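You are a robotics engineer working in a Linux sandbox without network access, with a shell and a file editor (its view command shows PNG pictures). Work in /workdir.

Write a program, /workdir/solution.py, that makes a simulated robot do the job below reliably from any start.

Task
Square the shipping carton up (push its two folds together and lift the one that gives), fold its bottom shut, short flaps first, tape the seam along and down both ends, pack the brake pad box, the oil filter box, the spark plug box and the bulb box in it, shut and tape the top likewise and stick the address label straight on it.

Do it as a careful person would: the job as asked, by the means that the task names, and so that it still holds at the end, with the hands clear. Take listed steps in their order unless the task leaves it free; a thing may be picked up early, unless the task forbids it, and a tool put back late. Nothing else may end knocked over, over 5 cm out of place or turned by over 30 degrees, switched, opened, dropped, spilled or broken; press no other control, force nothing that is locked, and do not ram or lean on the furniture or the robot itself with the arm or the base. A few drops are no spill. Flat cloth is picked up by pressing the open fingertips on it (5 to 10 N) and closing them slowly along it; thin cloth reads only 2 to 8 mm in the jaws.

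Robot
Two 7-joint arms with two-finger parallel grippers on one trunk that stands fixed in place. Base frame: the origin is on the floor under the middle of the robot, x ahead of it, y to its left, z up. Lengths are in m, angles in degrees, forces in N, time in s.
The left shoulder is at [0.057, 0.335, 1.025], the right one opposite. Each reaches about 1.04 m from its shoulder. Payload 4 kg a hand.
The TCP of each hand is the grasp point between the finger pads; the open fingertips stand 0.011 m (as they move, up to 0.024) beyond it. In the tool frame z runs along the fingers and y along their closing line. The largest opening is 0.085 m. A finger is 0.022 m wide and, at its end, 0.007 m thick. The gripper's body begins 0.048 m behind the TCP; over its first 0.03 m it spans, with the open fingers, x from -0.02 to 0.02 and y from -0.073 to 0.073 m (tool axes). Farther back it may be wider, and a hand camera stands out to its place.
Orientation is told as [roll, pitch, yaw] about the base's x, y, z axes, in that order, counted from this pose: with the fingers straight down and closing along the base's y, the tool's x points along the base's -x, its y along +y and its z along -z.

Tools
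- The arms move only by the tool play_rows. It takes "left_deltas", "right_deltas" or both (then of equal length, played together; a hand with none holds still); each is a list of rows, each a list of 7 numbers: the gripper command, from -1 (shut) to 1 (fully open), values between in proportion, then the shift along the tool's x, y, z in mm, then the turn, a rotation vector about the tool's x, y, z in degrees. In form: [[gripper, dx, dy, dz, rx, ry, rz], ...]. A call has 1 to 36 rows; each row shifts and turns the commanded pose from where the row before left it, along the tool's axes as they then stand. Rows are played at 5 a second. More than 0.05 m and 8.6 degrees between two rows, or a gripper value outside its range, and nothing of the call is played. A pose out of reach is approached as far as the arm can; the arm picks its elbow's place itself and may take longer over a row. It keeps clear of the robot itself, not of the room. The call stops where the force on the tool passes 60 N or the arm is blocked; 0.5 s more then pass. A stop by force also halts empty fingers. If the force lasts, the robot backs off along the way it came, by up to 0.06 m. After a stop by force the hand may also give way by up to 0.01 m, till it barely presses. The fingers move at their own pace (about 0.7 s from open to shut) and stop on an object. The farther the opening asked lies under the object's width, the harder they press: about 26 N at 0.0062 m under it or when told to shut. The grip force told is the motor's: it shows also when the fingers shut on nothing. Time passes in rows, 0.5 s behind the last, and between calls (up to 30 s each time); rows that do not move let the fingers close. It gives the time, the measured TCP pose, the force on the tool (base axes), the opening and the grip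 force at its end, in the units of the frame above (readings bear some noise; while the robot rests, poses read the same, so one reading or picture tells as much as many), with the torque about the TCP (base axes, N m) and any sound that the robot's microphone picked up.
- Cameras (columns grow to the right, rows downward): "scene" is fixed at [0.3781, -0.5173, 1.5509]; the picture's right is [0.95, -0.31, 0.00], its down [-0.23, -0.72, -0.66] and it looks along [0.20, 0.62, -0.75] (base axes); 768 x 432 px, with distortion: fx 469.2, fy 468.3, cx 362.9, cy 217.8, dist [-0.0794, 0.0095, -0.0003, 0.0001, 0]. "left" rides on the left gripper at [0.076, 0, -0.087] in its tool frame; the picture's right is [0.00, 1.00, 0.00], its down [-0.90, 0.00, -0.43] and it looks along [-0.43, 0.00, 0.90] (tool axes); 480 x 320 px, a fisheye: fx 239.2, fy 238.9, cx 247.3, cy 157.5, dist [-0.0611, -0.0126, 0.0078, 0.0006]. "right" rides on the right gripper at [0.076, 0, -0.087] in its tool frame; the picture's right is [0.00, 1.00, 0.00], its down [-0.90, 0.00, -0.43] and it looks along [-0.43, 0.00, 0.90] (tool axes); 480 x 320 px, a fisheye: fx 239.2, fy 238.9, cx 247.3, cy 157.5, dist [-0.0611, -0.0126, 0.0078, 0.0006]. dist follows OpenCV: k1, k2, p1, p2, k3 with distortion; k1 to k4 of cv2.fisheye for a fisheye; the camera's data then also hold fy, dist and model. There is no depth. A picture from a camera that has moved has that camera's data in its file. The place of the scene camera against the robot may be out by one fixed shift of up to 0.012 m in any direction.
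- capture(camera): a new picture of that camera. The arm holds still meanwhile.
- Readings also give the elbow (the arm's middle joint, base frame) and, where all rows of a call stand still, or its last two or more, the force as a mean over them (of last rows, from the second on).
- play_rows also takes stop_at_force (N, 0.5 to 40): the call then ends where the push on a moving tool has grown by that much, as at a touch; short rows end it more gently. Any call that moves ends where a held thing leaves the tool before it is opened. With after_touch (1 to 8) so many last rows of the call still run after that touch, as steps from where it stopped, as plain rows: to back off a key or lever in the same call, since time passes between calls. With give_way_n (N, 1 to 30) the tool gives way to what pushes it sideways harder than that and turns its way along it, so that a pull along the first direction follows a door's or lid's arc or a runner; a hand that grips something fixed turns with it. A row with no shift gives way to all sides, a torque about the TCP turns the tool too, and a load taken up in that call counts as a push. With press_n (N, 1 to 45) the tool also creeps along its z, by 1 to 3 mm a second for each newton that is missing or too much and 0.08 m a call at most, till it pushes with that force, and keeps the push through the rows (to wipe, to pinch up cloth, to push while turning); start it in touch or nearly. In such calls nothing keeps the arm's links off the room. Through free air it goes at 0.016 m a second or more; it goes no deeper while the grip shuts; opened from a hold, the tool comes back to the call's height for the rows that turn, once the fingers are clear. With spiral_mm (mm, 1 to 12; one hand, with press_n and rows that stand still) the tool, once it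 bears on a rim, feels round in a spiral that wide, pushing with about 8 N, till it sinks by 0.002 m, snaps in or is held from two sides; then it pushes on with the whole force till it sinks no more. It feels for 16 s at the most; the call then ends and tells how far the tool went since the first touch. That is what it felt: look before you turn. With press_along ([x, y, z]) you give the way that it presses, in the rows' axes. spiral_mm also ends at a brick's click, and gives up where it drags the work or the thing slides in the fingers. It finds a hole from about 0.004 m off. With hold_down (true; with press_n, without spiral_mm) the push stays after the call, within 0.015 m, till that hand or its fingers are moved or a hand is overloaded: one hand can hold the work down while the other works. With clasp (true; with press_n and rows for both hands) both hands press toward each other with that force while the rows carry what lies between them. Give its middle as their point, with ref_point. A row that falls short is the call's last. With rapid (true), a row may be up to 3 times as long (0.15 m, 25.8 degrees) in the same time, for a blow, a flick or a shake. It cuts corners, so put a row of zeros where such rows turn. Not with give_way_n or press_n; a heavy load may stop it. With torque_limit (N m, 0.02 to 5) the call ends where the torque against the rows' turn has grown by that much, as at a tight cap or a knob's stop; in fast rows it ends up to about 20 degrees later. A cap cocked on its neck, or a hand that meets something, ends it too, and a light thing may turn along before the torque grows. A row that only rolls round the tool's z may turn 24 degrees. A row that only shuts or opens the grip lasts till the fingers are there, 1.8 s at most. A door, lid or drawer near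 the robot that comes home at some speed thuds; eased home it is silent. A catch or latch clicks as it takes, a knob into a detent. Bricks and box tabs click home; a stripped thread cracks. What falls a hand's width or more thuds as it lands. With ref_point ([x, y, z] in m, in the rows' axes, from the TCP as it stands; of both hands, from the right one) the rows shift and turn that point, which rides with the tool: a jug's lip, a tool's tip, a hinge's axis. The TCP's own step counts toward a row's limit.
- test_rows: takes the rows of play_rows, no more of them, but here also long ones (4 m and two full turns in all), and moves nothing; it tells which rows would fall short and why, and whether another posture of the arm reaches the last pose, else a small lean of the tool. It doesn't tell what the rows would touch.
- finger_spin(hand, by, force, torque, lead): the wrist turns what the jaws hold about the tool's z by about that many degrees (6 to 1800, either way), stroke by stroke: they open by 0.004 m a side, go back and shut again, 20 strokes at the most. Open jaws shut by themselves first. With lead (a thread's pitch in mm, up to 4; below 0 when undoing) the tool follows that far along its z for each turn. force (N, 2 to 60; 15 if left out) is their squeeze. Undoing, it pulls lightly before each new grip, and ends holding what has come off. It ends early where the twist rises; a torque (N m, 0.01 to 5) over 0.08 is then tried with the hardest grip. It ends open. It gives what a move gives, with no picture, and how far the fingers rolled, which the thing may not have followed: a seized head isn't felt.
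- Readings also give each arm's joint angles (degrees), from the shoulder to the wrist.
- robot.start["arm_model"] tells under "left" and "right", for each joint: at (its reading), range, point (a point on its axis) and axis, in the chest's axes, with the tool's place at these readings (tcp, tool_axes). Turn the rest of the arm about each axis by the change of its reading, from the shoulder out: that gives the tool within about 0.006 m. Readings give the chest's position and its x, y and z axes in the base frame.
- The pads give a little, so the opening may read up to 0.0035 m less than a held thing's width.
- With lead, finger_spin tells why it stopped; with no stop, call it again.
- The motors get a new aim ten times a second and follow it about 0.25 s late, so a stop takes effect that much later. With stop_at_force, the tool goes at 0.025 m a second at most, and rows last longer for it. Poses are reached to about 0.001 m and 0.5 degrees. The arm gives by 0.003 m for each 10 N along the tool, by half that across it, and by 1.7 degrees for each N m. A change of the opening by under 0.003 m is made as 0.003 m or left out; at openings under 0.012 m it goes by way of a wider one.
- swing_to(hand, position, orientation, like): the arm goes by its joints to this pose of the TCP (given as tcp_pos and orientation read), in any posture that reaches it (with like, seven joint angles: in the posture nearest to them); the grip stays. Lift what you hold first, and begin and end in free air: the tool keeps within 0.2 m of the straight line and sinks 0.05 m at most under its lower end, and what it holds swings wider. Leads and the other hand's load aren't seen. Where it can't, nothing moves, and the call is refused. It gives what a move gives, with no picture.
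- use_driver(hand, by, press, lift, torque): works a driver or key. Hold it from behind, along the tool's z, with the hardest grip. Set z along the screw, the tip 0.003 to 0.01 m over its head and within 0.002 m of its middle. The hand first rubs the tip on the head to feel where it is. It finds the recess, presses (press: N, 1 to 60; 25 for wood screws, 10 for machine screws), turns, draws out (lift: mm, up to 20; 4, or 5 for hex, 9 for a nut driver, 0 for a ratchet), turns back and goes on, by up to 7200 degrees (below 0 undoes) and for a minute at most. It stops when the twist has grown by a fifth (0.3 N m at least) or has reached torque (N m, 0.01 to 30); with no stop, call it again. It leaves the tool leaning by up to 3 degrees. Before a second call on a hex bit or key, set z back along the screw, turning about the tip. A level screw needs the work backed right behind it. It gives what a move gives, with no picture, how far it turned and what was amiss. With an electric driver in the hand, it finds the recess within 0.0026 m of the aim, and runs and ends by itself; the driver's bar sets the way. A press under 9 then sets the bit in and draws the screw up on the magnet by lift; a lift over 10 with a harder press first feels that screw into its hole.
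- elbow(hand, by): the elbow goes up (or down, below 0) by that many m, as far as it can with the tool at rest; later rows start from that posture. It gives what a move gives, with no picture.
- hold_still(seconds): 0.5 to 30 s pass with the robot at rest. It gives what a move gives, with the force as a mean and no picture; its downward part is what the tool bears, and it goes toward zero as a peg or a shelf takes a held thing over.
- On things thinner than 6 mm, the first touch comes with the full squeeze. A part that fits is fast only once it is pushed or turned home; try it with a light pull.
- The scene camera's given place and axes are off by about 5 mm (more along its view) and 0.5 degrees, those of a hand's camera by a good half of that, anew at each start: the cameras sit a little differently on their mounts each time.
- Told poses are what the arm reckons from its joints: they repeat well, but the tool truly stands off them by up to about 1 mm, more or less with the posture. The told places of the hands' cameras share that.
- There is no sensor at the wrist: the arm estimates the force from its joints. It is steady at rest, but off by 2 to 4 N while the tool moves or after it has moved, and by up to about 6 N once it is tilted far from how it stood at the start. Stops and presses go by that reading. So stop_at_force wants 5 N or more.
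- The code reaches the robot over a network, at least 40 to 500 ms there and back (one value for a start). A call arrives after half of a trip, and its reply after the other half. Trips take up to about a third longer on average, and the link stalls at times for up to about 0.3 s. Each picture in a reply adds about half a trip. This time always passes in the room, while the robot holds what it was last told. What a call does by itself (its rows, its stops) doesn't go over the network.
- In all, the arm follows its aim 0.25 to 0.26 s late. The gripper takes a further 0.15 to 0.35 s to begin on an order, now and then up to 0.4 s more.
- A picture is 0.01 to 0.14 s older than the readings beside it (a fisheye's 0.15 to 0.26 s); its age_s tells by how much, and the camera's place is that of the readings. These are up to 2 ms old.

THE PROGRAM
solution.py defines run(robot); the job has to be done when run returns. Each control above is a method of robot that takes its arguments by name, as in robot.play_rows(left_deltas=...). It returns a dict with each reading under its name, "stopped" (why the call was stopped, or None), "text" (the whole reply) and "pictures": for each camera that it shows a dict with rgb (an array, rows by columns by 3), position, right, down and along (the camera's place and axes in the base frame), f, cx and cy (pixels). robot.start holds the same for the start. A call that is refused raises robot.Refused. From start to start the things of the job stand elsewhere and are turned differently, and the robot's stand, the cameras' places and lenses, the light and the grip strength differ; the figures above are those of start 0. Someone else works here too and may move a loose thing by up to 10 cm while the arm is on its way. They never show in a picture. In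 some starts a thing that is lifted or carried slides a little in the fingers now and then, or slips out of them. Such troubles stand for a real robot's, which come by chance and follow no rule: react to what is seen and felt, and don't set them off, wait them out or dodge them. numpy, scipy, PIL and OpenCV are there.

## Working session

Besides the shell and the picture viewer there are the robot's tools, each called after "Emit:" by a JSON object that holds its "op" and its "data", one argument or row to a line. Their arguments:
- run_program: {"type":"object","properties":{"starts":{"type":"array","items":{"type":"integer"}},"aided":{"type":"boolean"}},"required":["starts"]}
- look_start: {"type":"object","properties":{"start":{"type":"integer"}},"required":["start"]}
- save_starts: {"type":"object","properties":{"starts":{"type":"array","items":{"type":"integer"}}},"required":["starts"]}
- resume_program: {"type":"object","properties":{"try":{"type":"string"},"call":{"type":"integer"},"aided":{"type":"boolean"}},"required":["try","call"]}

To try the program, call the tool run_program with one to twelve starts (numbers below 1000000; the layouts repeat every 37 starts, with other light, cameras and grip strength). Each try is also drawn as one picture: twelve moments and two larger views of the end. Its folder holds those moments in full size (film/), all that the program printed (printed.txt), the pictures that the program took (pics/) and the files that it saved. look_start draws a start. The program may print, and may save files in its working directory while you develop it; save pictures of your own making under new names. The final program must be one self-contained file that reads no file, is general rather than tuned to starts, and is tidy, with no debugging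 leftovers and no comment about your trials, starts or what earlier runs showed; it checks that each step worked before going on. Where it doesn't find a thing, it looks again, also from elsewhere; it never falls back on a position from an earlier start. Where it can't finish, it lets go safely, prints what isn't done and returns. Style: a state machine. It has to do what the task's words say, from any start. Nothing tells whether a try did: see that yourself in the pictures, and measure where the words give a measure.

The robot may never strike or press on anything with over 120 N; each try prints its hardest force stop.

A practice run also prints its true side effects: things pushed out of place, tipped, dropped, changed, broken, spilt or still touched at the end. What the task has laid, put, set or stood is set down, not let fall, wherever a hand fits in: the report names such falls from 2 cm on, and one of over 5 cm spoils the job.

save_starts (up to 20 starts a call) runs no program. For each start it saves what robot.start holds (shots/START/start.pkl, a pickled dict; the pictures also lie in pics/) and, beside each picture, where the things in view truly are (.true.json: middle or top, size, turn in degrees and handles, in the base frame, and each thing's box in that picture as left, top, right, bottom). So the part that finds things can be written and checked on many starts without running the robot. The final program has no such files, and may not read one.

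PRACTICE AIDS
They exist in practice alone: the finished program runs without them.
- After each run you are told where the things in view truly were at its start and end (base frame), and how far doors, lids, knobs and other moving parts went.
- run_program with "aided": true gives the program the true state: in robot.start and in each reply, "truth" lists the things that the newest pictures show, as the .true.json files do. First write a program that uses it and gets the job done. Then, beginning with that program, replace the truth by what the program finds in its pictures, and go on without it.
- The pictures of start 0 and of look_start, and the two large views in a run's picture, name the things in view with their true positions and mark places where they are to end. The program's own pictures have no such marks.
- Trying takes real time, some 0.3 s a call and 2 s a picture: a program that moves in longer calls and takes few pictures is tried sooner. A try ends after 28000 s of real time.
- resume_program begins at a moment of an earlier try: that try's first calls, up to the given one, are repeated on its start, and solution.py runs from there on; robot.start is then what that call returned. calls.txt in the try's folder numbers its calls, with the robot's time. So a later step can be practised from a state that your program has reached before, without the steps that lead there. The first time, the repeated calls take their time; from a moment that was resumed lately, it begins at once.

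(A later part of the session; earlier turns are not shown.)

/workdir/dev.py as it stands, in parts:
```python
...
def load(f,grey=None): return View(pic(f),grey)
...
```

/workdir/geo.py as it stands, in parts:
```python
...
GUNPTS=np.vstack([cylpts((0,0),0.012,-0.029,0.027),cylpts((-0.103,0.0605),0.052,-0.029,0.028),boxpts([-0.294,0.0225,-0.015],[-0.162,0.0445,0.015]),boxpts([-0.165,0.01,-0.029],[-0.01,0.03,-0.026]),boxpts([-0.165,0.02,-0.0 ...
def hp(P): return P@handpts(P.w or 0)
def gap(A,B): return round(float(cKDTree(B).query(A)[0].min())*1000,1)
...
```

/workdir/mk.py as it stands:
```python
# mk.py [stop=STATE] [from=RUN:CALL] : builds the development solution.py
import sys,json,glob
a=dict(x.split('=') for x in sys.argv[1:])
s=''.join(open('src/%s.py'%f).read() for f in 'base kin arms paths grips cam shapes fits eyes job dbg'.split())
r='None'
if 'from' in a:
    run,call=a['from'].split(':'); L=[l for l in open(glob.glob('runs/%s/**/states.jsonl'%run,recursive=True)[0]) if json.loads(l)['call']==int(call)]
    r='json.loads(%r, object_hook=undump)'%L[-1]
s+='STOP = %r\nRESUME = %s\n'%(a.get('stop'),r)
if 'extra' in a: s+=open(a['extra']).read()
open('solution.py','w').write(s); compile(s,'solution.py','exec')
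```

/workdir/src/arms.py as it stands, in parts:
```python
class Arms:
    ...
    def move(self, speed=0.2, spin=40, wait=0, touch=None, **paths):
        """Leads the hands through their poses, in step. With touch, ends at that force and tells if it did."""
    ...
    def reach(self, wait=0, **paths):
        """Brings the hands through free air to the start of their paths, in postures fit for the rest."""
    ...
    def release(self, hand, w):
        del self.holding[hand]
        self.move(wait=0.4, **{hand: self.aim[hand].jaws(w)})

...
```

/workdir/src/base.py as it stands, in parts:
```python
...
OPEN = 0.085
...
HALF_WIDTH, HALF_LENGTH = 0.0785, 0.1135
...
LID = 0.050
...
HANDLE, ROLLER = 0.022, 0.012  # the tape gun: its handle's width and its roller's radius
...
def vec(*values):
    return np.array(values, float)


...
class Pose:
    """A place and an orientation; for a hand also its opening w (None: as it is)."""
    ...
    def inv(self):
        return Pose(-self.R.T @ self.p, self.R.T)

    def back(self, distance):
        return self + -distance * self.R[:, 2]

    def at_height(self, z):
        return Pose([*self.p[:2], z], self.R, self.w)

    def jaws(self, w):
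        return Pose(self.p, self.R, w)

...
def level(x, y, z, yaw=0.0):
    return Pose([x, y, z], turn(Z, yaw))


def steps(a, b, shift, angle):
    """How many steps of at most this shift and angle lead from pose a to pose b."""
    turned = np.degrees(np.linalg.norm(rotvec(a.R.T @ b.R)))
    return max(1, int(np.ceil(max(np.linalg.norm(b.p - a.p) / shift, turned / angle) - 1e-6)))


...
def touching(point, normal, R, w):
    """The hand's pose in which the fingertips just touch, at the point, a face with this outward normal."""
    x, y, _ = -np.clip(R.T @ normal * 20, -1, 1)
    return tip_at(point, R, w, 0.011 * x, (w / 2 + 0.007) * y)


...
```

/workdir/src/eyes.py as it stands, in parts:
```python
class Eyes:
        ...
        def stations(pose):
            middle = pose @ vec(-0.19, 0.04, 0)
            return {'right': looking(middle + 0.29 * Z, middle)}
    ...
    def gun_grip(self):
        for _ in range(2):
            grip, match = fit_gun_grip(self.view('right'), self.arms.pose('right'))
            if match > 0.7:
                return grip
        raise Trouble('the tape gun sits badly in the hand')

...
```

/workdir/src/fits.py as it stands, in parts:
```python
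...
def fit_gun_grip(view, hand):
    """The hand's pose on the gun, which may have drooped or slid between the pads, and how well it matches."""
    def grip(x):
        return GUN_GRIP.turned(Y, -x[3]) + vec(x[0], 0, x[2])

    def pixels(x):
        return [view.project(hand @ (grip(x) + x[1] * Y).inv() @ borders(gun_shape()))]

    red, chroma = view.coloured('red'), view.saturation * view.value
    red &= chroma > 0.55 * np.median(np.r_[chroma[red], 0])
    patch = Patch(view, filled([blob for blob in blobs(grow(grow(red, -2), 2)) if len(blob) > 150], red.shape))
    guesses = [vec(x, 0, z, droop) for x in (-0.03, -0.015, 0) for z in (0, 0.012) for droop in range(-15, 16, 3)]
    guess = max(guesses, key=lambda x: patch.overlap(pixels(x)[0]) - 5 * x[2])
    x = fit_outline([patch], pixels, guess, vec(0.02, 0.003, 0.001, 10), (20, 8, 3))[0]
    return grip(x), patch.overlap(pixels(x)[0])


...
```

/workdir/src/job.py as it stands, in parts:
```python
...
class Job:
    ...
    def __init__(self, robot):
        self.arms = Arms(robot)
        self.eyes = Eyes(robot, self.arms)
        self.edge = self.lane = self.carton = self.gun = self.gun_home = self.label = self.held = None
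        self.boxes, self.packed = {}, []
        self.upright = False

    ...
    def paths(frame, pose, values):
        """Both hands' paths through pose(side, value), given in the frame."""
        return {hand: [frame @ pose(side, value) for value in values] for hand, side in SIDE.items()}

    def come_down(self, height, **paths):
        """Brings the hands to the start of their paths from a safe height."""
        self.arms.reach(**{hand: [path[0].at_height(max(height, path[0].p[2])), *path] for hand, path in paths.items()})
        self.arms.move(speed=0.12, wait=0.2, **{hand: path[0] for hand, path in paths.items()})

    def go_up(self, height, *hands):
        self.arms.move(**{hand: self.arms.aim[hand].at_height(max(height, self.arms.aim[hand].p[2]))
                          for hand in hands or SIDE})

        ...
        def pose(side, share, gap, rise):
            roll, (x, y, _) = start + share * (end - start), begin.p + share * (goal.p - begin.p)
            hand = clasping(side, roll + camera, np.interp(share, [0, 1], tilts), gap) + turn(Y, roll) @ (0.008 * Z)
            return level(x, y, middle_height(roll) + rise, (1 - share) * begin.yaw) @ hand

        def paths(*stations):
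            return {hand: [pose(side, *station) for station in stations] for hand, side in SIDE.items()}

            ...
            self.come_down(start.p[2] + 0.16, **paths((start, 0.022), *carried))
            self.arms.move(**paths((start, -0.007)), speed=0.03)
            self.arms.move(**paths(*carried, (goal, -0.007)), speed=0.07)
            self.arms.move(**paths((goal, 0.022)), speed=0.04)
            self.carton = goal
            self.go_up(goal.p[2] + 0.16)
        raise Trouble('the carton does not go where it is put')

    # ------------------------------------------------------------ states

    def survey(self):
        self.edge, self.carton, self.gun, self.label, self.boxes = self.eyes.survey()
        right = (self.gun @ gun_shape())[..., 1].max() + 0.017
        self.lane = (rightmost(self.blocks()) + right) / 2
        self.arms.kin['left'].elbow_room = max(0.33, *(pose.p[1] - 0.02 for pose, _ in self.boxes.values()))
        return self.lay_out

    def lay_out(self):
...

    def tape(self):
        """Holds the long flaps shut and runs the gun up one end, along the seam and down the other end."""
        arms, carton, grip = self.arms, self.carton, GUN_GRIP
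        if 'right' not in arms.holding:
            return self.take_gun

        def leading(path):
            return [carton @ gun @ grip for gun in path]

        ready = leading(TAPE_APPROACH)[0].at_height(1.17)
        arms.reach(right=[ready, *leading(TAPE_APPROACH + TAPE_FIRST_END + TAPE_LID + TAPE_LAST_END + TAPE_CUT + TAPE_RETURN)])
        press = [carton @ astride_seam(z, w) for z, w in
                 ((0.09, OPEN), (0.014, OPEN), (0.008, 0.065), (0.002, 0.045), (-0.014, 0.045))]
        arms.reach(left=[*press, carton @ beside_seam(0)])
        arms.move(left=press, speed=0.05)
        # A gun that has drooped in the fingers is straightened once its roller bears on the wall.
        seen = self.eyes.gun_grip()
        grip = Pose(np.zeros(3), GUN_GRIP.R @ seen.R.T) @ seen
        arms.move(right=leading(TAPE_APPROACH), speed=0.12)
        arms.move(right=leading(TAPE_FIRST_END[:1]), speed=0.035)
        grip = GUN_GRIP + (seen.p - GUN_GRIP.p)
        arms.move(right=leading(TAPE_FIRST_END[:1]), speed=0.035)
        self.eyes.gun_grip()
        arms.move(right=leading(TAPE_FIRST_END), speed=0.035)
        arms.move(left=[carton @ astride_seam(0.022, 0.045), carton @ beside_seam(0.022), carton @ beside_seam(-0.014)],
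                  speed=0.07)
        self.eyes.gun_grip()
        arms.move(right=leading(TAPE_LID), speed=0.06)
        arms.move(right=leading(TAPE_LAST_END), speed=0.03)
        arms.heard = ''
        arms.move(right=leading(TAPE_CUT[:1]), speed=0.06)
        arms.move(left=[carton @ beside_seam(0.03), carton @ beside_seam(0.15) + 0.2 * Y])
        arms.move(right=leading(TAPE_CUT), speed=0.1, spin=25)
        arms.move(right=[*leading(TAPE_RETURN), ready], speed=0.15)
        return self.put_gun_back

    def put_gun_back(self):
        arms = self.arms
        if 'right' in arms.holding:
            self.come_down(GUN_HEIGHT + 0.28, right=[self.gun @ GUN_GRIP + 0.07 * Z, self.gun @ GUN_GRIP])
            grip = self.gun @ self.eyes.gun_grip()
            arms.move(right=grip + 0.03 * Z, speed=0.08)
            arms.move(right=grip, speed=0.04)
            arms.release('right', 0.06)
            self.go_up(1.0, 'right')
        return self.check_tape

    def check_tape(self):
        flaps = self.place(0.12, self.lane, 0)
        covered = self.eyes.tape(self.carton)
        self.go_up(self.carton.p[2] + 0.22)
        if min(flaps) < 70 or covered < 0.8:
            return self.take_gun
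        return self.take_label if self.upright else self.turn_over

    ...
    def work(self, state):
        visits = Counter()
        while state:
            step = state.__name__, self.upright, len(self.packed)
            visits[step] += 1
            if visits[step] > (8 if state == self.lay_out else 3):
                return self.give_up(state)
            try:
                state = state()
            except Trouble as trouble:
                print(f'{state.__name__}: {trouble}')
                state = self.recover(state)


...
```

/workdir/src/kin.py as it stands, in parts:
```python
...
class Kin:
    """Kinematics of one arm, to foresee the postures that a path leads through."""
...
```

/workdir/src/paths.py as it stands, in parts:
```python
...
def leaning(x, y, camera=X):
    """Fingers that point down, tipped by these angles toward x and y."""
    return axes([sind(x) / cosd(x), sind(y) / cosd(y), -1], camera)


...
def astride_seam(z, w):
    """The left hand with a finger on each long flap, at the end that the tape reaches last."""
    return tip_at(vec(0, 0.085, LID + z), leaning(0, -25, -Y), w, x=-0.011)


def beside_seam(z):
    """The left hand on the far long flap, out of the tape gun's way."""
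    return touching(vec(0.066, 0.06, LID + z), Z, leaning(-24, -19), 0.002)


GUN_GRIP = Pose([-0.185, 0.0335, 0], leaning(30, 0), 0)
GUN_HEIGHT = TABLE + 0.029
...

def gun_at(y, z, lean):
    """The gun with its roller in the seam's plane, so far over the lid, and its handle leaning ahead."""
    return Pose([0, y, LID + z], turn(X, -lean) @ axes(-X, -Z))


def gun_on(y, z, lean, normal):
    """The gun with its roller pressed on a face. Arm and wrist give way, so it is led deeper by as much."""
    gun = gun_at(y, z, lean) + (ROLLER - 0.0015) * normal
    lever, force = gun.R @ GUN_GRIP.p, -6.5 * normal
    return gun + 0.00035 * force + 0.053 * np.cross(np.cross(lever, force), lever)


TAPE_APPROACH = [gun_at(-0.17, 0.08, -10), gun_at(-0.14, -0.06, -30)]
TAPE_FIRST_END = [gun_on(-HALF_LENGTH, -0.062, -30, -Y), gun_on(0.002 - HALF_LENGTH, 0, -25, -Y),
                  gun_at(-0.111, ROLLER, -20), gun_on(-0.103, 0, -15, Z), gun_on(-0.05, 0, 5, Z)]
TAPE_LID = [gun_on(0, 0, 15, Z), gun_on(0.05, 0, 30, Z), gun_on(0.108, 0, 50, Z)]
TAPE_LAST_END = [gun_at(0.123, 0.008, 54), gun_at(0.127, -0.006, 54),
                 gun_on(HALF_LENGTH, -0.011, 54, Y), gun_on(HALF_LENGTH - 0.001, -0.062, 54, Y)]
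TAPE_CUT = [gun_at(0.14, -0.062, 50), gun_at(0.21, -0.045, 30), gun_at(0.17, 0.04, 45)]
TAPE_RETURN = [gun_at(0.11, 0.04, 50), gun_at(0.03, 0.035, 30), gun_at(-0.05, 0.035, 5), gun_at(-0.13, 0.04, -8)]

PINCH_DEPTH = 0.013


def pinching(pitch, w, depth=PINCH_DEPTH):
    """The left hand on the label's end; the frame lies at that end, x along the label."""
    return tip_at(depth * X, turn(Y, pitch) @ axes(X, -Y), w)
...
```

```bash
cd /workdir && python3 - <<'E'
s=open('src/paths.py').read()
a=s.index('def gun_on'); b=s.index('PINCH_DEPTH =')
s=s[:a]+'''def gun_on(y, z, lean, normal):
    """The gun with its roller pressed on a face. Arm and wrist give way, so it is led deeper by as much."""
    gun = gun_at(y, z, lean) + ROLLER * normal
    lever, force = gun.R @ GUN_GRIP.p, -TAPE_FORCE * normal
    return gun + 0.0005 * force + 0.044 * np.cross(np.cross(lever, force), lever)


# The gun's way round the carton, as (y, z, lean).
TAPE_FORCE = 8
TAPE_APPROACH = [(-0.17, 0.08, -10), (-0.14, -0.06, -30)]
FIRST_END = [(-HALF_LENGTH, -0.062, -30), (-HALF_LENGTH, -0.03, -28), (-HALF_LENGTH, 0, -25)]
FIRST_CORNER = [(-0.111, ROLLER, -20)]
SEAM_START = [(-0.103, 0, -15), (-0.05, 0, 5)]
SEAM_REST = [(-0.05, 0, 5), (0.01, 0, 18), (0.06, 0, 33), (0.108, 0, 50)]
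LAST_CORNER = [(0.124, 0.008, 54), (0.128, -0.006, 54)]
LAST_END = [(HALF_LENGTH, -0.011, 54), (HALF_LENGTH, -0.03, 54), (HALF_LENGTH, -0.062, 54)]
TAPE_CUT = [(0.14, -0.062, 50), (0.21, -0.045, 30), (0.17, 0.065, 45)]
TAPE_RETURN = [(0.11, 0.068, 50), (0.03, 0.068, 30), (-0.05, 0.068, 5), (-0.13, 0.068, -8)]
TAPE_WAY = TAPE_APPROACH + FIRST_END + SEAM_START + SEAM_REST + LAST_END + TAPE_CUT + TAPE_RETURN

'''+s[b:]
s=s.replace('''def beside_seam(z):
    """The left hand on the far long flap, out of the tape gun's way."""
    return touching(vec(0.066, 0.06, LID + z), Z, leaning(-24, -19), 0.002)
''','''def on_lid(x, y, z):
    """The left hand's shut fingers on the lid, leaning out of the tape gun's way."""
    return touching(vec(x, y, LID + z), Z, leaning(-24, -19), 0.002)
''')
open('src/paths.py','w').write(s)
s=open('src/job.py').read()
a=s.index('    def tape(self)'); b=s.index('    def put_gun_back')
s=s[:a]+'''    def tape(self):
        """Holds the long flaps shut and runs the gun up one end, along the seam and down the other end."""
        arms, carton = self.arms, self.carton
        if 'right' not in arms.holding:
            return self.take_gun
        way = [carton @ gun_at(*station) @ GUN_GRIP for station in TAPE_WAY]
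        arms.reach(right=[way[0].at_height(1.17), *way])
        grip = self.eyes.gun_grip()
        if steps(grip, GUN_GRIP, 0.008, 7) > 1:
            return self.regrip_gun
        press = [carton @ astride_seam(z, w) for z, w in
                 ((0.09, OPEN), (0.014, OPEN), (0.008, 0.065), (0.002, 0.045), (-0.014, 0.045))]
        arms.reach(left=[*press, carton @ on_lid(0.066, 0.06, 0), carton @ on_lid(0.01, 0.02, 0)])
        arms.move(left=press, speed=0.05)
        self.lead_gun(grip, TAPE_APPROACH, 0.12)
        grip = self.lay_tape(grip, FIRST_END, -Y)
        self.lead_gun(grip, FIRST_CORNER, 0.035)
        grip = self.lay_tape(grip, SEAM_START, Z)
        self.hold_lid(0.066, 0.06)
        grip = self.lay_tape(grip, SEAM_REST, Z)
        self.hold_lid(0.01, 0.02)
        self.lead_gun(grip, LAST_CORNER, 0.035)
        grip = self.lay_tape(grip, LAST_END, Y)
        self.lead_gun(grip, TAPE_CUT[:1], 0.06)
        arms.move(left=[carton @ on_lid(0.01, 0.02, 0.02), carton @ on_lid(0.066, 0.06, 0.06),
                        carton @ on_lid(0.066, 0.06, 0.15) + 0.2 * Y])
        self.lead_gun(grip, TAPE_CUT + TAPE_RETURN, 0.12)
        arms.move(right=way[0].at_height(1.17), speed=0.15)
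        return self.put_gun_back

    def regrip_gun(self):
        self.set_gun_down()
        return self.take_gun

    def put_gun_back(self):
        self.set_gun_down()
        return self.check_tape

'''+s[s.index('    def check_tape'):]
s=s.replace('''    # ------------------------------------------------------------ states
''','''    def hold_lid(self, x, y):
        self.arms.move(speed=0.07, left=[self.arms.aim['left'] + 0.036 * Z,
                                         *(self.carton @ on_lid(x, y, z) for z in (0.022, -0.014))])

    def lead_gun(self, grip, stations, speed):
        self.arms.move(right=[self.carton @ gun_at(*station) @ by_roller(grip) for station in stations], speed=speed)

    def lay_tape(self, grip, stations, normal):
        """Runs the roller over one face. At each station it makes up for how the gun has moved in the fingers."""
        self.arms.move(right=self.carton @ gun_on(*stations[0], normal) @ by_roller(grip), speed=0.035)
        for leg in zip(stations, stations[1:]):
            grip = self.eyes.gun_grip()
            roller = (self.carton.inv() @ self.arms.pose('right') @ grip.inv()).p
            play = np.clip(ROLLER - normal @ (roller - gun_at(*leg[0]).p), -0.003, 0.016)
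            self.arms.move(speed=0.04, right=[self.carton @ (gun_on(*station, normal) + -play * normal) @ by_roller(grip)
                                              for station in leg])
        return grip

    def set_gun_down(self):
        arms = self.arms
        if 'right' in arms.holding:
            self.come_down(GUN_HEIGHT + 0.28, right=[self.gun @ GUN_GRIP + 0.1 * Z, self.gun @ GUN_GRIP])
            grip = self.gun @ self.eyes.gun_grip()
            arms.move(right=grip + 0.03 * Z, speed=0.08)
            arms.move(right=grip, touch=15)
            arms.release('right', 0.06)
            self.go_up(1.0, 'right')

    # ------------------------------------------------------------ states
''')
s=s.replace("self.gun = self.gun_home = ","self.gun = ")
s=s.replace("(8 if state == self.lay_out else 3)","(8 if state in (self.lay_out, self.take_gun, self.tape, self.regrip_gun) else 3)")
open('src/job.py','w').write(s)
s=open('src/paths.py').read()
s=s.replace('''def gun_at(''','''def by_roller(grip):
    """The usual grip, shifted so that it has the roller where this grip has it."""
    return Pose(GUN_GRIP.R @ grip.R.T @ grip.p, GUN_GRIP.R, 0)


def gun_at(''')
open('src/paths.py','w').write(s)
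s=open('src/fits.py').read()
s=s.replace("for z in (0, 0.012) for droop","for z in (0, 0.012, 0.026) for droop")
open('src/fits.py','w').write(s)
E
(python3 dry.py 32 8 17 & python3 dry.py 33 19 5; wait)
```

```text
== 32 t=681  swings 8
   Btape:224/hold_lid:80        str 0.5 0.1 aa 0.174 hh   6 wall 0.113 sw 9.000
   Btape:226/lay_tape:93        str 0.5 0.4 aa 0.176 hh   1 wall 0.113 sw 9.000
   Btape:227/lead_gun:84        str 0.5 0.4 aa 0.216 hh   8 wall 0.113 sw 9.000
   Ttape:224/hold_lid:80        str 0.8 0.4 aa 0.193 hh   6 wall 0.113 sw 9.000
   Ttape:226/lay_tape:93        str 0.8 0.7 aa 0.196 hh   1 wall 0.114 sw 9.000
   Ttape:227/lead_gun:84        str 0.8 0.8 aa 0.226 hh   8 wall 0.114 sw 9.000
== 33 t=698  swings 15
   Bstand:165/roll:58           str 6.8 0.1 aa 0.409 hh 999 wall 0.041 sw 9.000
   Btape:224/hold_lid:80        str 1.2 0.9 aa 0.146 hh   6 wall 0.176 sw 9.000
   Btape:226/lay_tape:93        str 1.2 1.3 aa 0.144 hh   1 wall 0.176 sw 9.000
   Btape:227/lead_gun:84        str 1.2 1.4 aa 0.160 hh   8 wall 0.176 sw 9.000
   Ttape:224/hold_lid:80        str 0.0 1.5 aa 0.217 hh   6 wall 0.175 sw 9.000
   Ttape:226/lay_tape:93        str 0.0 1.8 aa 0.215 hh   1 wall 0.175 sw 9.000
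   Ttape:227/lead_gun:84        str 0.0 1.9 aa 0.226 hh   8 wall 0.175 sw 9.000
== 19 t=682  swings 10
   Btape:224/hold_lid:80        str 1.0 0.4 aa 0.207 hh   6 wall 0.104 sw 9.000
   Btape:226/lay_tape:93        str 1.0 0.9 aa 0.206 hh   1 wall 0.104 sw 9.000
   Btape:227/lead_gun:84        str 1.0 1.0 aa 0.222 hh   8 wall 0.104 sw 9.000
   Ttape:224/hold_lid:80        str 0.8 1.0 aa 0.217 hh   6 wall 0.103 sw 9.000
   Ttape:226/lay_tape:93        str 0.8 1.5 aa 0.215 hh   1 wall 0.104 sw 9.000
   Ttape:227/lead_gun:84        str 0.8 1.6 aa 0.221 hh   8 wall 0.104 sw 9.000
== 8 t=674  swings 7
   Btape:224/hold_lid:80        str 0.6 1.1 aa 0.185 hh   6 wall 0.149 sw 9.000
   Btape:226/lay_tape:93        str 0.6 1.5 aa 0.184 hh   1 wall 0.149 sw 9.000
   Btape:227/lead_gun:84        str 0.6 1.5 aa 0.200 hh   8 wall 0.149 sw 9.000
   Ttape:224/hold_lid:80        str 0.6 1.0 aa 0.215 hh   6 wall 0.149 sw 9.000
   Ttape:226/lay_tape:93        str 0.6 1.3 aa 0.214 hh   1 wall 0.149 sw 9.000
   Ttape:227/lead_gun:84        str 0.6 1.4 aa 0.226 hh   8 wall 0.149 sw 9.000
== 5 t=669  swings 11
   Btape:224/hold_lid:80        str 1.0 0.3 aa 0.205 hh   6 wall 0.112 sw 9.000
   Btape:226/lay_tape:93        str 1.0 0.8 aa 0.204 hh   1 wall 0.112 sw 9.000
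   Btape:227/lead_gun:84        str 1.0 0.9 aa 0.221 hh   8 wall 0.112 sw 9.000
   Ttape:224/hold_lid:80        str 0.9 1.1 aa 0.217 hh   6 wall 0.111 sw 9.000
   Ttape:226/lay_tape:93        str 0.9 1.5 aa 0.215 hh   1 wall 0.112 sw 9.000
   Ttape:227/lead_gun:84        str 0.9 1.6 aa 0.213 hh   8 wall 0.112 sw 9.000
== 17 t=669  swings 10
   Btape:224/hold_lid:80        str 0.7 1.0 aa 0.146 hh   6 wall 0.219 sw 9.000
   Btape:226/lay_tape:93        str 0.7 1.4 aa 0.144 hh   1 wall 0.220 sw 9.000
   Btape:227/lead_gun:84        str 0.7 1.4 aa 0.156 hh   8 wall 0.220 sw 9.000
   Ttape:224/hold_lid:80        str 0.2 1.5 aa 0.192 hh   6 wall 0.219 sw 9.000
   Ttape:226/lay_tape:93        str 0.2 1.8 aa 0.189 hh   1 wall 0.219 sw 9.000
   Ttape:227/lead_gun:84        str 0.2 1.9 aa 0.201 hh   8 wall 0.219 sw 9.000
```

```bash
cd /workdir && sed -i 's/0\.01, 0\.02/0.02, -0.015/g' src/job.py && git diff --stat 2>/dev/null; grep -n "0.02, -0.015" src/job.py; (python3 dry.py 32 & python3 dry.py 17; wait)
```

```text
216:        arms.reach(left=[*press, carton @ on_lid(0.066, 0.06, 0), carton @ on_lid(0.02, -0.015, 0)])
224:        self.hold_lid(0.02, -0.015)
228:        arms.move(left=[carton @ on_lid(0.02, -0.015, 0.02), carton @ on_lid(0.066, 0.06, 0.06),
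== 32 t=166 FAIL False [('tape', 216), ('reach', 98), ('ease', 110)] the work is out of the left arm's reach swings 3
== 17 t=671  swings 10
   Btape:225/lead_gun:84        str 0.7 1.2 aa 0.117 hh  46 wall 0.219 sw 9.000
```

```bash
cd /workdir && cat > t.py <<'E'
exec(open('dry.py').read().split("if __name__")[0])
C=level(0.679,-0.102,0.8643,45); k=Kin(pickle.load(open('shots/32/start.pkl','rb')),'left')
G=np.vstack([np.vstack([gun_at(*s)@GUNPTS[::3],hp(gun_at(*s)@GUN_GRIP.jaws(0.022))[::3]]) for s in SEAM_REST[-1:]+LAST_CORNER+LAST_END])
print(np.linalg.norm((C@on_lid(0.066,0.06,0.022)).back(0.31).p-k.points[1]))
for x,y in ((0.02,-0.015),(0.02,0),(0.03,0.01),(0.03,0.02),(0.035,0.025),(0.04,0.03)):
  for l in ((-24,-19),(-16,-19),(-20,-22)):
    P=touching(vec(x,y,LID+0.022),Z,leaning(*l),0.002)
    print(x,y,l,round(np.linalg.norm((C@P).back(0.31).p-k.points[1]),3),round(min(gap(G,hp(P)),gap(G,hp(P+-0.022*Z)))))
E
python3 t.py
```

```text
0.6999546319170973
0.02 -0.015 (-24, -19) 0.747 35
0.02 -0.015 (-16, -19) 0.732 34
0.02 -0.015 (-20, -22) 0.723 32
0.02 0 (-24, -19) 0.733 21
0.02 0 (-16, -19) 0.719 20
0.02 0 (-20, -22) 0.709 18
0.03 0.01 (-24, -19) 0.728 16
0.03 0.01 (-16, -19) 0.713 11
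0.03 0.01 (-20, -22) 0.704 11
0.03 0.02 (-24, -19) 0.719 12
0.03 0.02 (-16, -19) 0.704 2
0.03 0.02 (-20, -22) 0.695 6
0.035 0.025 (-24, -19) 0.717 14
0.035 0.025 (-16, -19) 0.701 5
0.035 0.025 (-20, -22) 0.693 6
0.04 0.03 (-24, -19) 0.715 14
0.04 0.03 (-16, -19) 0.699 4
0.04 0.03 (-20, -22) 0.69 7
```

```bash
cd /workdir && python3 - <<'E'
s=open('src/paths.py').read()
a=s.index('def on_lid'); b=s.index('GUN_GRIP =')
s=s[:a]+'''def beside_seam(z):
    """The left hand on the far long flap, out of the tape gun's way."""
    return touching(vec(0.066, 0.06, LID + z), Z, leaning(-24, -19), 0.002)


def behind_gun(z):
    """The left hand in the middle of the lid, where the carton cannot spin round it."""
    return touching(vec(0.02, -0.005, LID + z), Z, leaning(-19, -22), 0.002)


'''+s[b:]
open('src/paths.py','w').write(s)
s=open('src/job.py').read()
s=s.replace("carton @ on_lid(0.066, 0.06, 0), carton @ on_lid(0.02, -0.015, 0)","carton @ beside_seam(0), carton @ behind_gun(0)")
s=s.replace("self.hold_lid(0.066, 0.06)","self.hold_lid(beside_seam)").replace("self.hold_lid(0.02, -0.015)","self.hold_lid(behind_gun)")
s=s.replace("""[carton @ on_lid(0.02, -0.015, 0.02), carton @ on_lid(0.066, 0.06, 0.06),
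                        carton @ on_lid(0.066, 0.06, 0.15) + 0.2 * Y])""","[carton @ behind_gun(0.02), carton @ beside_seam(0.06), carton @ beside_seam(0.15) + 0.2 * Y])")
s=s.replace("def hold_lid(self, x, y):","def hold_lid(self, pose):").replace("self.carton @ on_lid(x, y, z)","self.carton @ pose(z)")
open('src/job.py','w').write(s)
E
(python3 dry.py 32 19 & python3 dry.py 17 33; wait); python3 mk.py stop=turn_over
```

```text
== 32 t=682  swings 8
== 17 t=670  swings 10
== 19 t=682  swings 10
== 33 t=698  swings 15
   Bstand:165/roll:58           str 6.8 0.1 aa 0.409 hh 999 wall 0.041 sw 9.000
```

Emit:
{"op": "run_program", "data": {
  "starts": [17,9,11,12],
  "aided": true
}}

```text
start 17: the program ran to its end; ended at 344 s after 144 calls; force stops 0; side effects: none; picture: runs/053_start17/film.png
truly, at the start (base frame, m): brake pad box middle [0.486, 0.294, 0.755], turned -82.0 degrees; shipping carton inside top [0.544, 0.125, 0.818], turned -89.0 degrees; oil filter box middle [0.538, 0.4, 0.764], turned -90.0 degrees; spark plug box middle [0.618, 0.328, 0.753], turned -128.0 degrees; bulb box middle [0.618, 0.432, 0.759], turned -69.0 degrees; address label middle [0.765, 0.344, 0.815], turned -69.0 degrees; shipping carton back bottom flap middle [0.504, -0.026, 0.751], turned to 0.0 degrees (shut 90.0, open 0.0); shipping carton right bottom flap middle [0.508, -0.061, 0.744], turned to -0.0 degrees (shut 90.0, open 0.0); shipping carton front bottom flap middle [0.5, 0.124, 0.742], turned to 0.0 degrees (shut 90.0, open 0.0); label feeder middle [0.767, 0.345, 0.777], turned -69.0 degrees; shipping carton left bottom flap middle [0.503, 0.159, 0.748], turned to 0.0 degrees (shut 90.0, open 0.0); shipping carton back wall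 middle [0.59, -0.024, 0.751], turned to 178.0 degrees (shut 90.0, open 0.0); shipping carton right wall middle [0.591, -0.06, 0.744], turned to 2.0 degrees (shut 90.0, open 0.0); shipping carton left wall middle [0.586, 0.161, 0.748], turned to 2.0 degrees (shut 90.0, open 0.0)
truly, at the end (base frame, m): shipping carton middle [0.466, 0.029, 0.864], turned -90.0 degrees; brake pad box middle [0.486, 0.294, 0.755], turned -82.0 degrees; shipping carton inside top [0.543, 0.029, 0.906], turned -90.0 degrees; oil filter box middle [0.538, 0.4, 0.764], turned -90.0 degrees; spark plug box middle [0.618, 0.328, 0.753], turned -128.0 degrees; bulb box middle [0.618, 0.432, 0.759], turned -69.0 degrees; address label middle [0.765, 0.344, 0.815], turned -69.0 degrees; shipping carton right bottom flap middle [0.543, -0.045, 0.908], turned to 90.0 degrees (shut 90.0, open 0.0); shipping carton left bottom flap middle [0.543, 0.102, 0.908], turned to 90.0 degrees (shut 90.0, open 0.0); shipping carton right wall middle [0.544, -0.083, 0.864], turned to 89.8 degrees (shut 90.0, open 0.0); shipping carton left wall middle [0.542, 0.141, 0.864], turned to 89.8 degrees (shut 90.0, open 0.0); shipping carton front bottom flap middle [0.504, 0.029, 0.912], turned to 90.2 degrees (shut 90.0, open 0.0); shipping carton back bottom flap middle [0.582, 0.029, 0.912], turned to 90.3 degrees (shut 90.0, open 0.0); shipping carton back wall middle [0.62, 0.029, 0.864], turned to 90.2 degrees (shut 90.0, open 0.0); shipping carton right top flap middle [0.543, -0.083, 0.782], turned to 0.0 degrees (shut 90.0, open 0.0); shipping carton left top flap middle [0.542, 0.141, 0.782], turned to -0.0 degrees (shut 90.0, open 0.0)
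truly, parts that move: shipping carton back bottom flap turns from 90 (shut) to 0 (open) degrees: 0 at the start, 0 to 90.3 on the way, 90.3 at the end; shipping carton right bottom flap turns from 90 (shut) to 0 (open) degrees: -0 at the start, -0 to 93.2 on the way, 90 at the end; shipping carton front bottom flap turns from 90 (shut) to 0 (open) degrees: 0 at the start, 0 to 90.3 on the way, 90.2 at the end; shipping carton left bottom flap turns from 90 (shut) to 0 (open) degrees: 0 at the start, 0 to 105.1 on the way, 90 at the end; shipping carton back wall turns from 90 (shut) to 0 (open) degrees: 178 at the start, 47.6 to 178 on the way, 90.2 at the end; shipping carton right wall turns from 90 (shut) to 0 (open) degrees: 2 at the start, 2 to 132.4 on the way, 89.8 at the end; shipping carton left wall turns from 90 (shut) to 0 (open) degrees: 2 at the start, 2 to 132.4 on the way, 89.8 at the end; shipping carton right top flap turns from 90 (shut) to 0 (open) degrees: -0 at the start, -0 to -0 on the way, 0 at the end

start 9: the program ran to its end; ended at 297 s after 144 calls; force stops 0; side effects: none; picture: runs/053_start9/film.png
truly, at the start (base frame, m): shipping carton middle [0.586, 0.041, 0.742], turned -96.0 degrees; brake pad box middle [0.507, 0.235, 0.755], turned -69.0 degrees; shipping carton inside top [0.544, 0.045, 0.818], turned -96.0 degrees; oil filter box middle [0.509, 0.357, 0.764], turned -127.0 degrees; spark plug box middle [0.609, 0.214, 0.753], turned 168.0 degrees; bulb box middle [0.606, 0.368, 0.759], turned -118.0 degrees; address label middle [0.778, 0.213, 0.815], turned -120.0 degrees; shipping carton back bottom flap middle [0.484, -0.099, 0.751], turned to 0.0 degrees (shut 90.0, open 0.0); shipping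 carton right bottom flap middle [0.484, -0.134, 0.744], turned to -0.0 degrees (shut 90.0, open 0.0); shipping carton front bottom flap middle [0.5, 0.05, 0.742], turned to 0.0 degrees (shut 90.0, open 0.0); shipping carton left bottom flap middle [0.508, 0.085, 0.748], turned to 0.0 degrees (shut 90.0, open 0.0); shipping carton back wall middle [0.57, -0.108, 0.751], turned to 178.0 degrees (shut 90.0, open 0.0); shipping carton right wall middle [0.566, -0.143, 0.744], turned to 2.0 degrees (shut 90.0, open 0.0); shipping carton left wall middle [0.59, 0.076, 0.748], turned to 2.0 degrees (shut 90.0, open 0.0); shipping carton back top flap middle [0.656, -0.117, 0.751], turned to 0.0 degrees (shut 90.0, open 0.0); shipping carton right top flap middle [0.648, -0.152, 0.744], turned to -0.0 degrees (shut 90.0, open 0.0)
truly, at the end (base frame, m): shipping carton middle [0.468, -0.084, 0.864], turned -91.0 degrees; brake pad box middle [0.507, 0.235, 0.755], turned -69.0 degrees; shipping carton inside top [0.545, -0.085, 0.906], turned -91.0 degrees; oil filter box middle [0.509, 0.357, 0.764], turned -127.0 degrees; spark plug box middle [0.609, 0.214, 0.753], turned 168.0 degrees; bulb box middle [0.606, 0.368, 0.759], turned -118.0 degrees; address label middle [0.778, 0.213, 0.815], turned -120.0 degrees; shipping carton right bottom flap middle [0.544, -0.158, 0.908], turned to 90.0 degrees (shut 90.0, open 0.0); shipping carton left bottom flap middle [0.545, -0.011, 0.908], turned to 90.0 degrees (shut 90.0, open 0.0); shipping carton right wall middle [0.544, -0.197, 0.864], turned to 89.9 degrees (shut 90.0, open 0.0); shipping carton left wall middle [0.546, 0.027, 0.864], turned to 89.9 degrees (shut 90.0, open 0.0); shipping carton front bottom flap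 middle [0.506, -0.084, 0.912], turned to 90.3 degrees (shut 90.0, open 0.0); shipping carton back bottom flap middle [0.583, -0.085, 0.912], turned to 90.3 degrees (shut 90.0, open 0.0); shipping carton back wall middle [0.621, -0.085, 0.864], turned to 90.1 degrees (shut 90.0, open 0.0); shipping carton right top flap middle [0.543, -0.197, 0.782], turned to 0.0 degrees (shut 90.0, open 0.0); shipping carton left top flap middle [0.546, 0.027, 0.782], turned to -0.0 degrees (shut 90.0, open 0.0)
truly, parts that move: shipping carton back bottom flap turns from 90 (shut) to 0 (open) degrees: 0 at the start, 0 to 90.3 on the way, 90.3 at the end; shipping carton right bottom flap turns from 90 (shut) to 0 (open) degrees: -0 at the start, -0 to 93.4 on the way, 90 at the end; shipping carton front bottom flap turns from 90 (shut) to 0 (open) degrees: 0 at the start, 0 to 90.3 on the way, 90.3 at the end; shipping carton left bottom flap turns from 90 (shut) to 0 (open) degrees: 0 at the start, 0 to 104.5 on the way, 90 at the end; shipping carton back wall turns from 90 (shut) to 0 (open) degrees: 178 at the start, 46.5 to 178 on the way, 90.1 at the end; shipping carton right wall turns from 90 (shut) to 0 (open) degrees: 2 at the start, 2 to 133.5 on the way, 89.9 at the end; shipping carton left wall turns from 90 (shut) to 0 (open) degrees: 2 at the start, 2 to 133.5 on the way, 89.9 at the end; shipping carton back top flap turns from 90 (shut) to 0 (open) degrees: 0 at the start, 0 to 2.1 on the way, 1.4 at the end

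start 11: the program ran to its end; ended at 320 s after 146 calls; force stops 0; side effects: none; picture: runs/053_start11/film.png
truly, at the start (base frame, m): shipping carton middle [0.619, -0.017, 0.742], turned -87.0 degrees; brake pad box middle [0.56, 0.228, 0.755], turned -163.0 degrees; shipping carton inside top [0.577, -0.019, 0.818], turned -87.0 degrees; oil filter box middle [0.557, 0.315, 0.764], turned -97.0 degrees; spark plug box middle [0.669, 0.237, 0.753], turned -147.0 degrees; bulb box middle [0.635, 0.35, 0.759], turned -86.0 degrees; address label middle [0.827, 0.273, 0.815], turned -73.0 degrees; shipping carton back bottom flap middle [0.54, -0.171, 0.751], turned to 0.0 degrees (shut 90.0, open 0.0); shipping carton right bottom flap middle [0.546, -0.206, 0.744], turned to -0.0 degrees (shut 90.0, open 0.0); shipping carton back wall middle [0.626, -0.167, 0.751], turned to 178.0 degrees (shut 90.0, open 0.0); shipping carton front bottom flap middle [0.533, -0.021, 0.742], turned to 0.0 degrees (shut 90.0, open 0.0); shipping carton right wall middle [0.628, -0.202, 0.744], turned to 2.0 degrees (shut 90.0, open 0.0); shipping carton left bottom flap middle [0.535, 0.014, 0.748], turned to 0.0 degrees (shut 90.0, open 0.0); shipping carton left wall middle [0.617, 0.018, 0.748], turned to 2.0 degrees (shut 90.0, open 0.0); shipping carton back top flap middle [0.712, -0.163, 0.751], turned to 0.0 degrees (shut 90.0, open 0.0); shipping carton right top flap middle [0.71, -0.198, 0.744], turned to -0.0 degrees (shut 90.0, open 0.0)
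truly, at the end (base frame, m): shipping carton middle [0.521, -0.061, 0.864], turned -90.0 degrees; brake pad box middle [0.56, 0.228, 0.755], turned -163.0 degrees; shipping carton inside top [0.598, -0.061, 0.906], turned -90.0 degrees; oil filter box middle [0.557, 0.315, 0.764], turned -97.0 degrees; spark plug box middle [0.669, 0.237, 0.753], turned -147.0 degrees; bulb box middle [0.635, 0.35, 0.759], turned -86.0 degrees; address label middle [0.827, 0.273, 0.815], turned -73.0 degrees; shipping carton left bottom flap middle [0.598, 0.012, 0.908], turned to 90.0 degrees (shut 90.0, open 0.0); shipping carton right bottom flap middle [0.598, -0.135, 0.908], turned to 90.0 degrees (shut 90.0, open 0.0); shipping carton right wall middle [0.598, -0.173, 0.864], turned to 90.0 degrees (shut 90.0, open 0.0); shipping carton left wall middle [0.598, 0.051, 0.864], turned to 90.0 degrees (shut 90.0, open 0.0); shipping carton front bottom flap middle [0.559, -0.061, 0.912], turned to 90.2 degrees (shut 90.0, open 0.0); shipping carton back bottom flap middle [0.636, -0.061, 0.912], turned to 90.3 degrees (shut 90.0, open 0.0); shipping carton back wall middle [0.675, -0.061, 0.864], turned to 90.0 degrees (shut 90.0, open 0.0); shipping carton right top flap middle [0.597, -0.173, 0.782], turned to 0.0 degrees (shut 90.0, open 0.0); shipping carton left top flap middle [0.598, 0.051, 0.782], turned to -0.0 degrees (shut 90.0, open 0.0)
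truly, parts that move: shipping carton back bottom flap turns from 90 (shut) to 0 (open) degrees: 0 at the start, 0 to 90.3 on the way, 90.3 at the end; shipping carton right bottom flap turns from 90 (shut) to 0 (open) degrees: -0 at the start, -0 to 94 on the way, 90 at the end; shipping carton back wall turns from 90 (shut) to 0 (open) degrees: 178 at the start, 47 to 178 on the way, 90 at the end; shipping carton front bottom flap turns from 90 (shut) to 0 (open) degrees: 0 at the start, 0 to 90.3 on the way, 90.2 at the end; shipping carton right wall turns from 90 (shut) to 0 (open) degrees: 2 at the start, 2 to 133 on the way, 90 at the end; shipping carton left bottom flap turns from 90 (shut) to 0 (open) degrees: 0 at the start, 0 to 104.6 on the way, 90 at the end; shipping carton left wall turns from 90 (shut) to 0 (open) degrees: 2 at the start, 2 to 133 on the way, 90 at the end; shipping carton back top flap turns from 90 (shut) to 0 (open) degrees: 0 at the start, 0 to 2.6 on the way, 1.6 at the end
put_gun_back: the tape gun slipped out of the fingers

start 12: the program ran to its end; ended at 362 s after 166 calls; force stops 0; side effects: none; picture: runs/053_start12/film.png
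truly, at the start (base frame, m): shipping carton middle [0.602, 0.039, 0.742], turned -88.0 degrees; brake pad box middle [0.497, 0.236, 0.755], turned -85.0 degrees; shipping carton inside top [0.56, 0.037, 0.818], turned -88.0 degrees; oil filter box middle [0.518, 0.35, 0.764], turned -108.0 degrees; spark plug box middle [0.608, 0.227, 0.753], turned 110.0 degrees; bulb box middle [0.593, 0.374, 0.759], turned -87.0 degrees; address label middle [0.735, 0.224, 0.815], turned -81.0 degrees; shipping carton back bottom flap middle [0.522, -0.114, 0.751], turned to 0.0 degrees (shut 90.0, open 0.0); shipping carton right bottom flap middle [0.527, -0.149, 0.744], turned to -0.0 degrees (shut 90.0, open 0.0); shipping carton front bottom flap middle [0.516, 0.035, 0.742], turned to 0.0 degrees (shut 90.0, open 0.0); shipping carton left bottom flap middle [0.519, 0.071, 0.748], turned to 0.0 degrees (shut 90.0, open 0.0); shipping carton back wall middle [0.608, -0.111, 0.751], turned to 178.0 degrees (shut 90.0, open 0.0); shipping carton right wall middle [0.61, -0.146, 0.744], turned to 2.0 degrees (shut 90.0, open 0.0); shipping carton left wall middle [0.601, 0.074, 0.748], turned to 2.0 degrees (shut 90.0, open 0.0); label feeder middle [0.738, 0.225, 0.777], turned -81.0 degrees; shipping carton back top flap middle [0.695, -0.108, 0.751], turned to 0.0 degrees (shut 90.0, open 0.0)
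truly, at the end (base frame, m): shipping carton middle [0.469, -0.057, 0.864], turned -90.0 degrees; brake pad box middle [0.497, 0.236, 0.755], turned -85.0 degrees; shipping carton inside top [0.546, -0.058, 0.906], turned -90.0 degrees; oil filter box middle [0.518, 0.35, 0.764], turned -108.0 degrees; spark plug box middle [0.608, 0.227, 0.753], turned 110.0 degrees; bulb box middle [0.593, 0.374, 0.759], turned -87.0 degrees; address label middle [0.735, 0.224, 0.815], turned -81.0 degrees; shipping carton left bottom flap middle [0.546, 0.016, 0.908], turned to 90.0 degrees (shut 90.0, open 0.0); shipping carton right bottom flap middle [0.545, -0.132, 0.908], turned to 90.0 degrees (shut 90.0, open 0.0); shipping carton left wall middle [0.546, 0.054, 0.864], turned to 89.9 degrees (shut 90.0, open 0.0); shipping carton right wall middle [0.545, -0.17, 0.864], turned to 89.9 degrees (shut 90.0, open 0.0); shipping carton front bottom flap middle [0.507, -0.058, 0.912], turned to 90.3 degrees (shut 90.0, open 0.0); shipping carton back bottom flap middle [0.584, -0.058, 0.912], turned to 90.3 degrees (shut 90.0, open 0.0); shipping carton back wall middle [0.622, -0.058, 0.864], turned to 90.1 degrees (shut 90.0, open 0.0); shipping carton left top flap middle [0.546, 0.054, 0.782], turned to -0.0 degrees (shut 90.0, open 0.0); shipping carton right top flap middle [0.545, -0.17, 0.782], turned to 0.0 degrees (shut 90.0, open 0.0)
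truly, parts that move: shipping carton back bottom flap turns from 90 (shut) to 0 (open) degrees: 0 at the start, 0 to 90.3 on the way, 90.3 at the end; shipping carton right bottom flap turns from 90 (shut) to 0 (open) degrees: -0 at the start, -0 to 93.6 on the way, 90 at the end; shipping carton front bottom flap turns from 90 (shut) to 0 (open) degrees: 0 at the start, 0 to 90.4 on the way, 90.3 at the end; shipping carton left bottom flap turns from 90 (shut) to 0 (open) degrees: 0 at the start, 0 to 109.1 on the way, 90 at the end; shipping carton back wall turns from 90 (shut) to 0 (open) degrees: 178 at the start, 47 to 178 on the way, 90.1 at the end; shipping carton right wall turns from 90 (shut) to 0 (open) degrees: 2 at the start, 2 to 133 on the way, 89.9 at the end; shipping carton left wall turns from 90 (shut) to 0 (open) degrees: 2 at the start, 2 to 133 on the way, 89.9 at the end; shipping carton back top flap turns from 90 (shut) to 0 (open) degrees: 0 at the start, 0 to 3.6 on the way, 1.4 at the end
```

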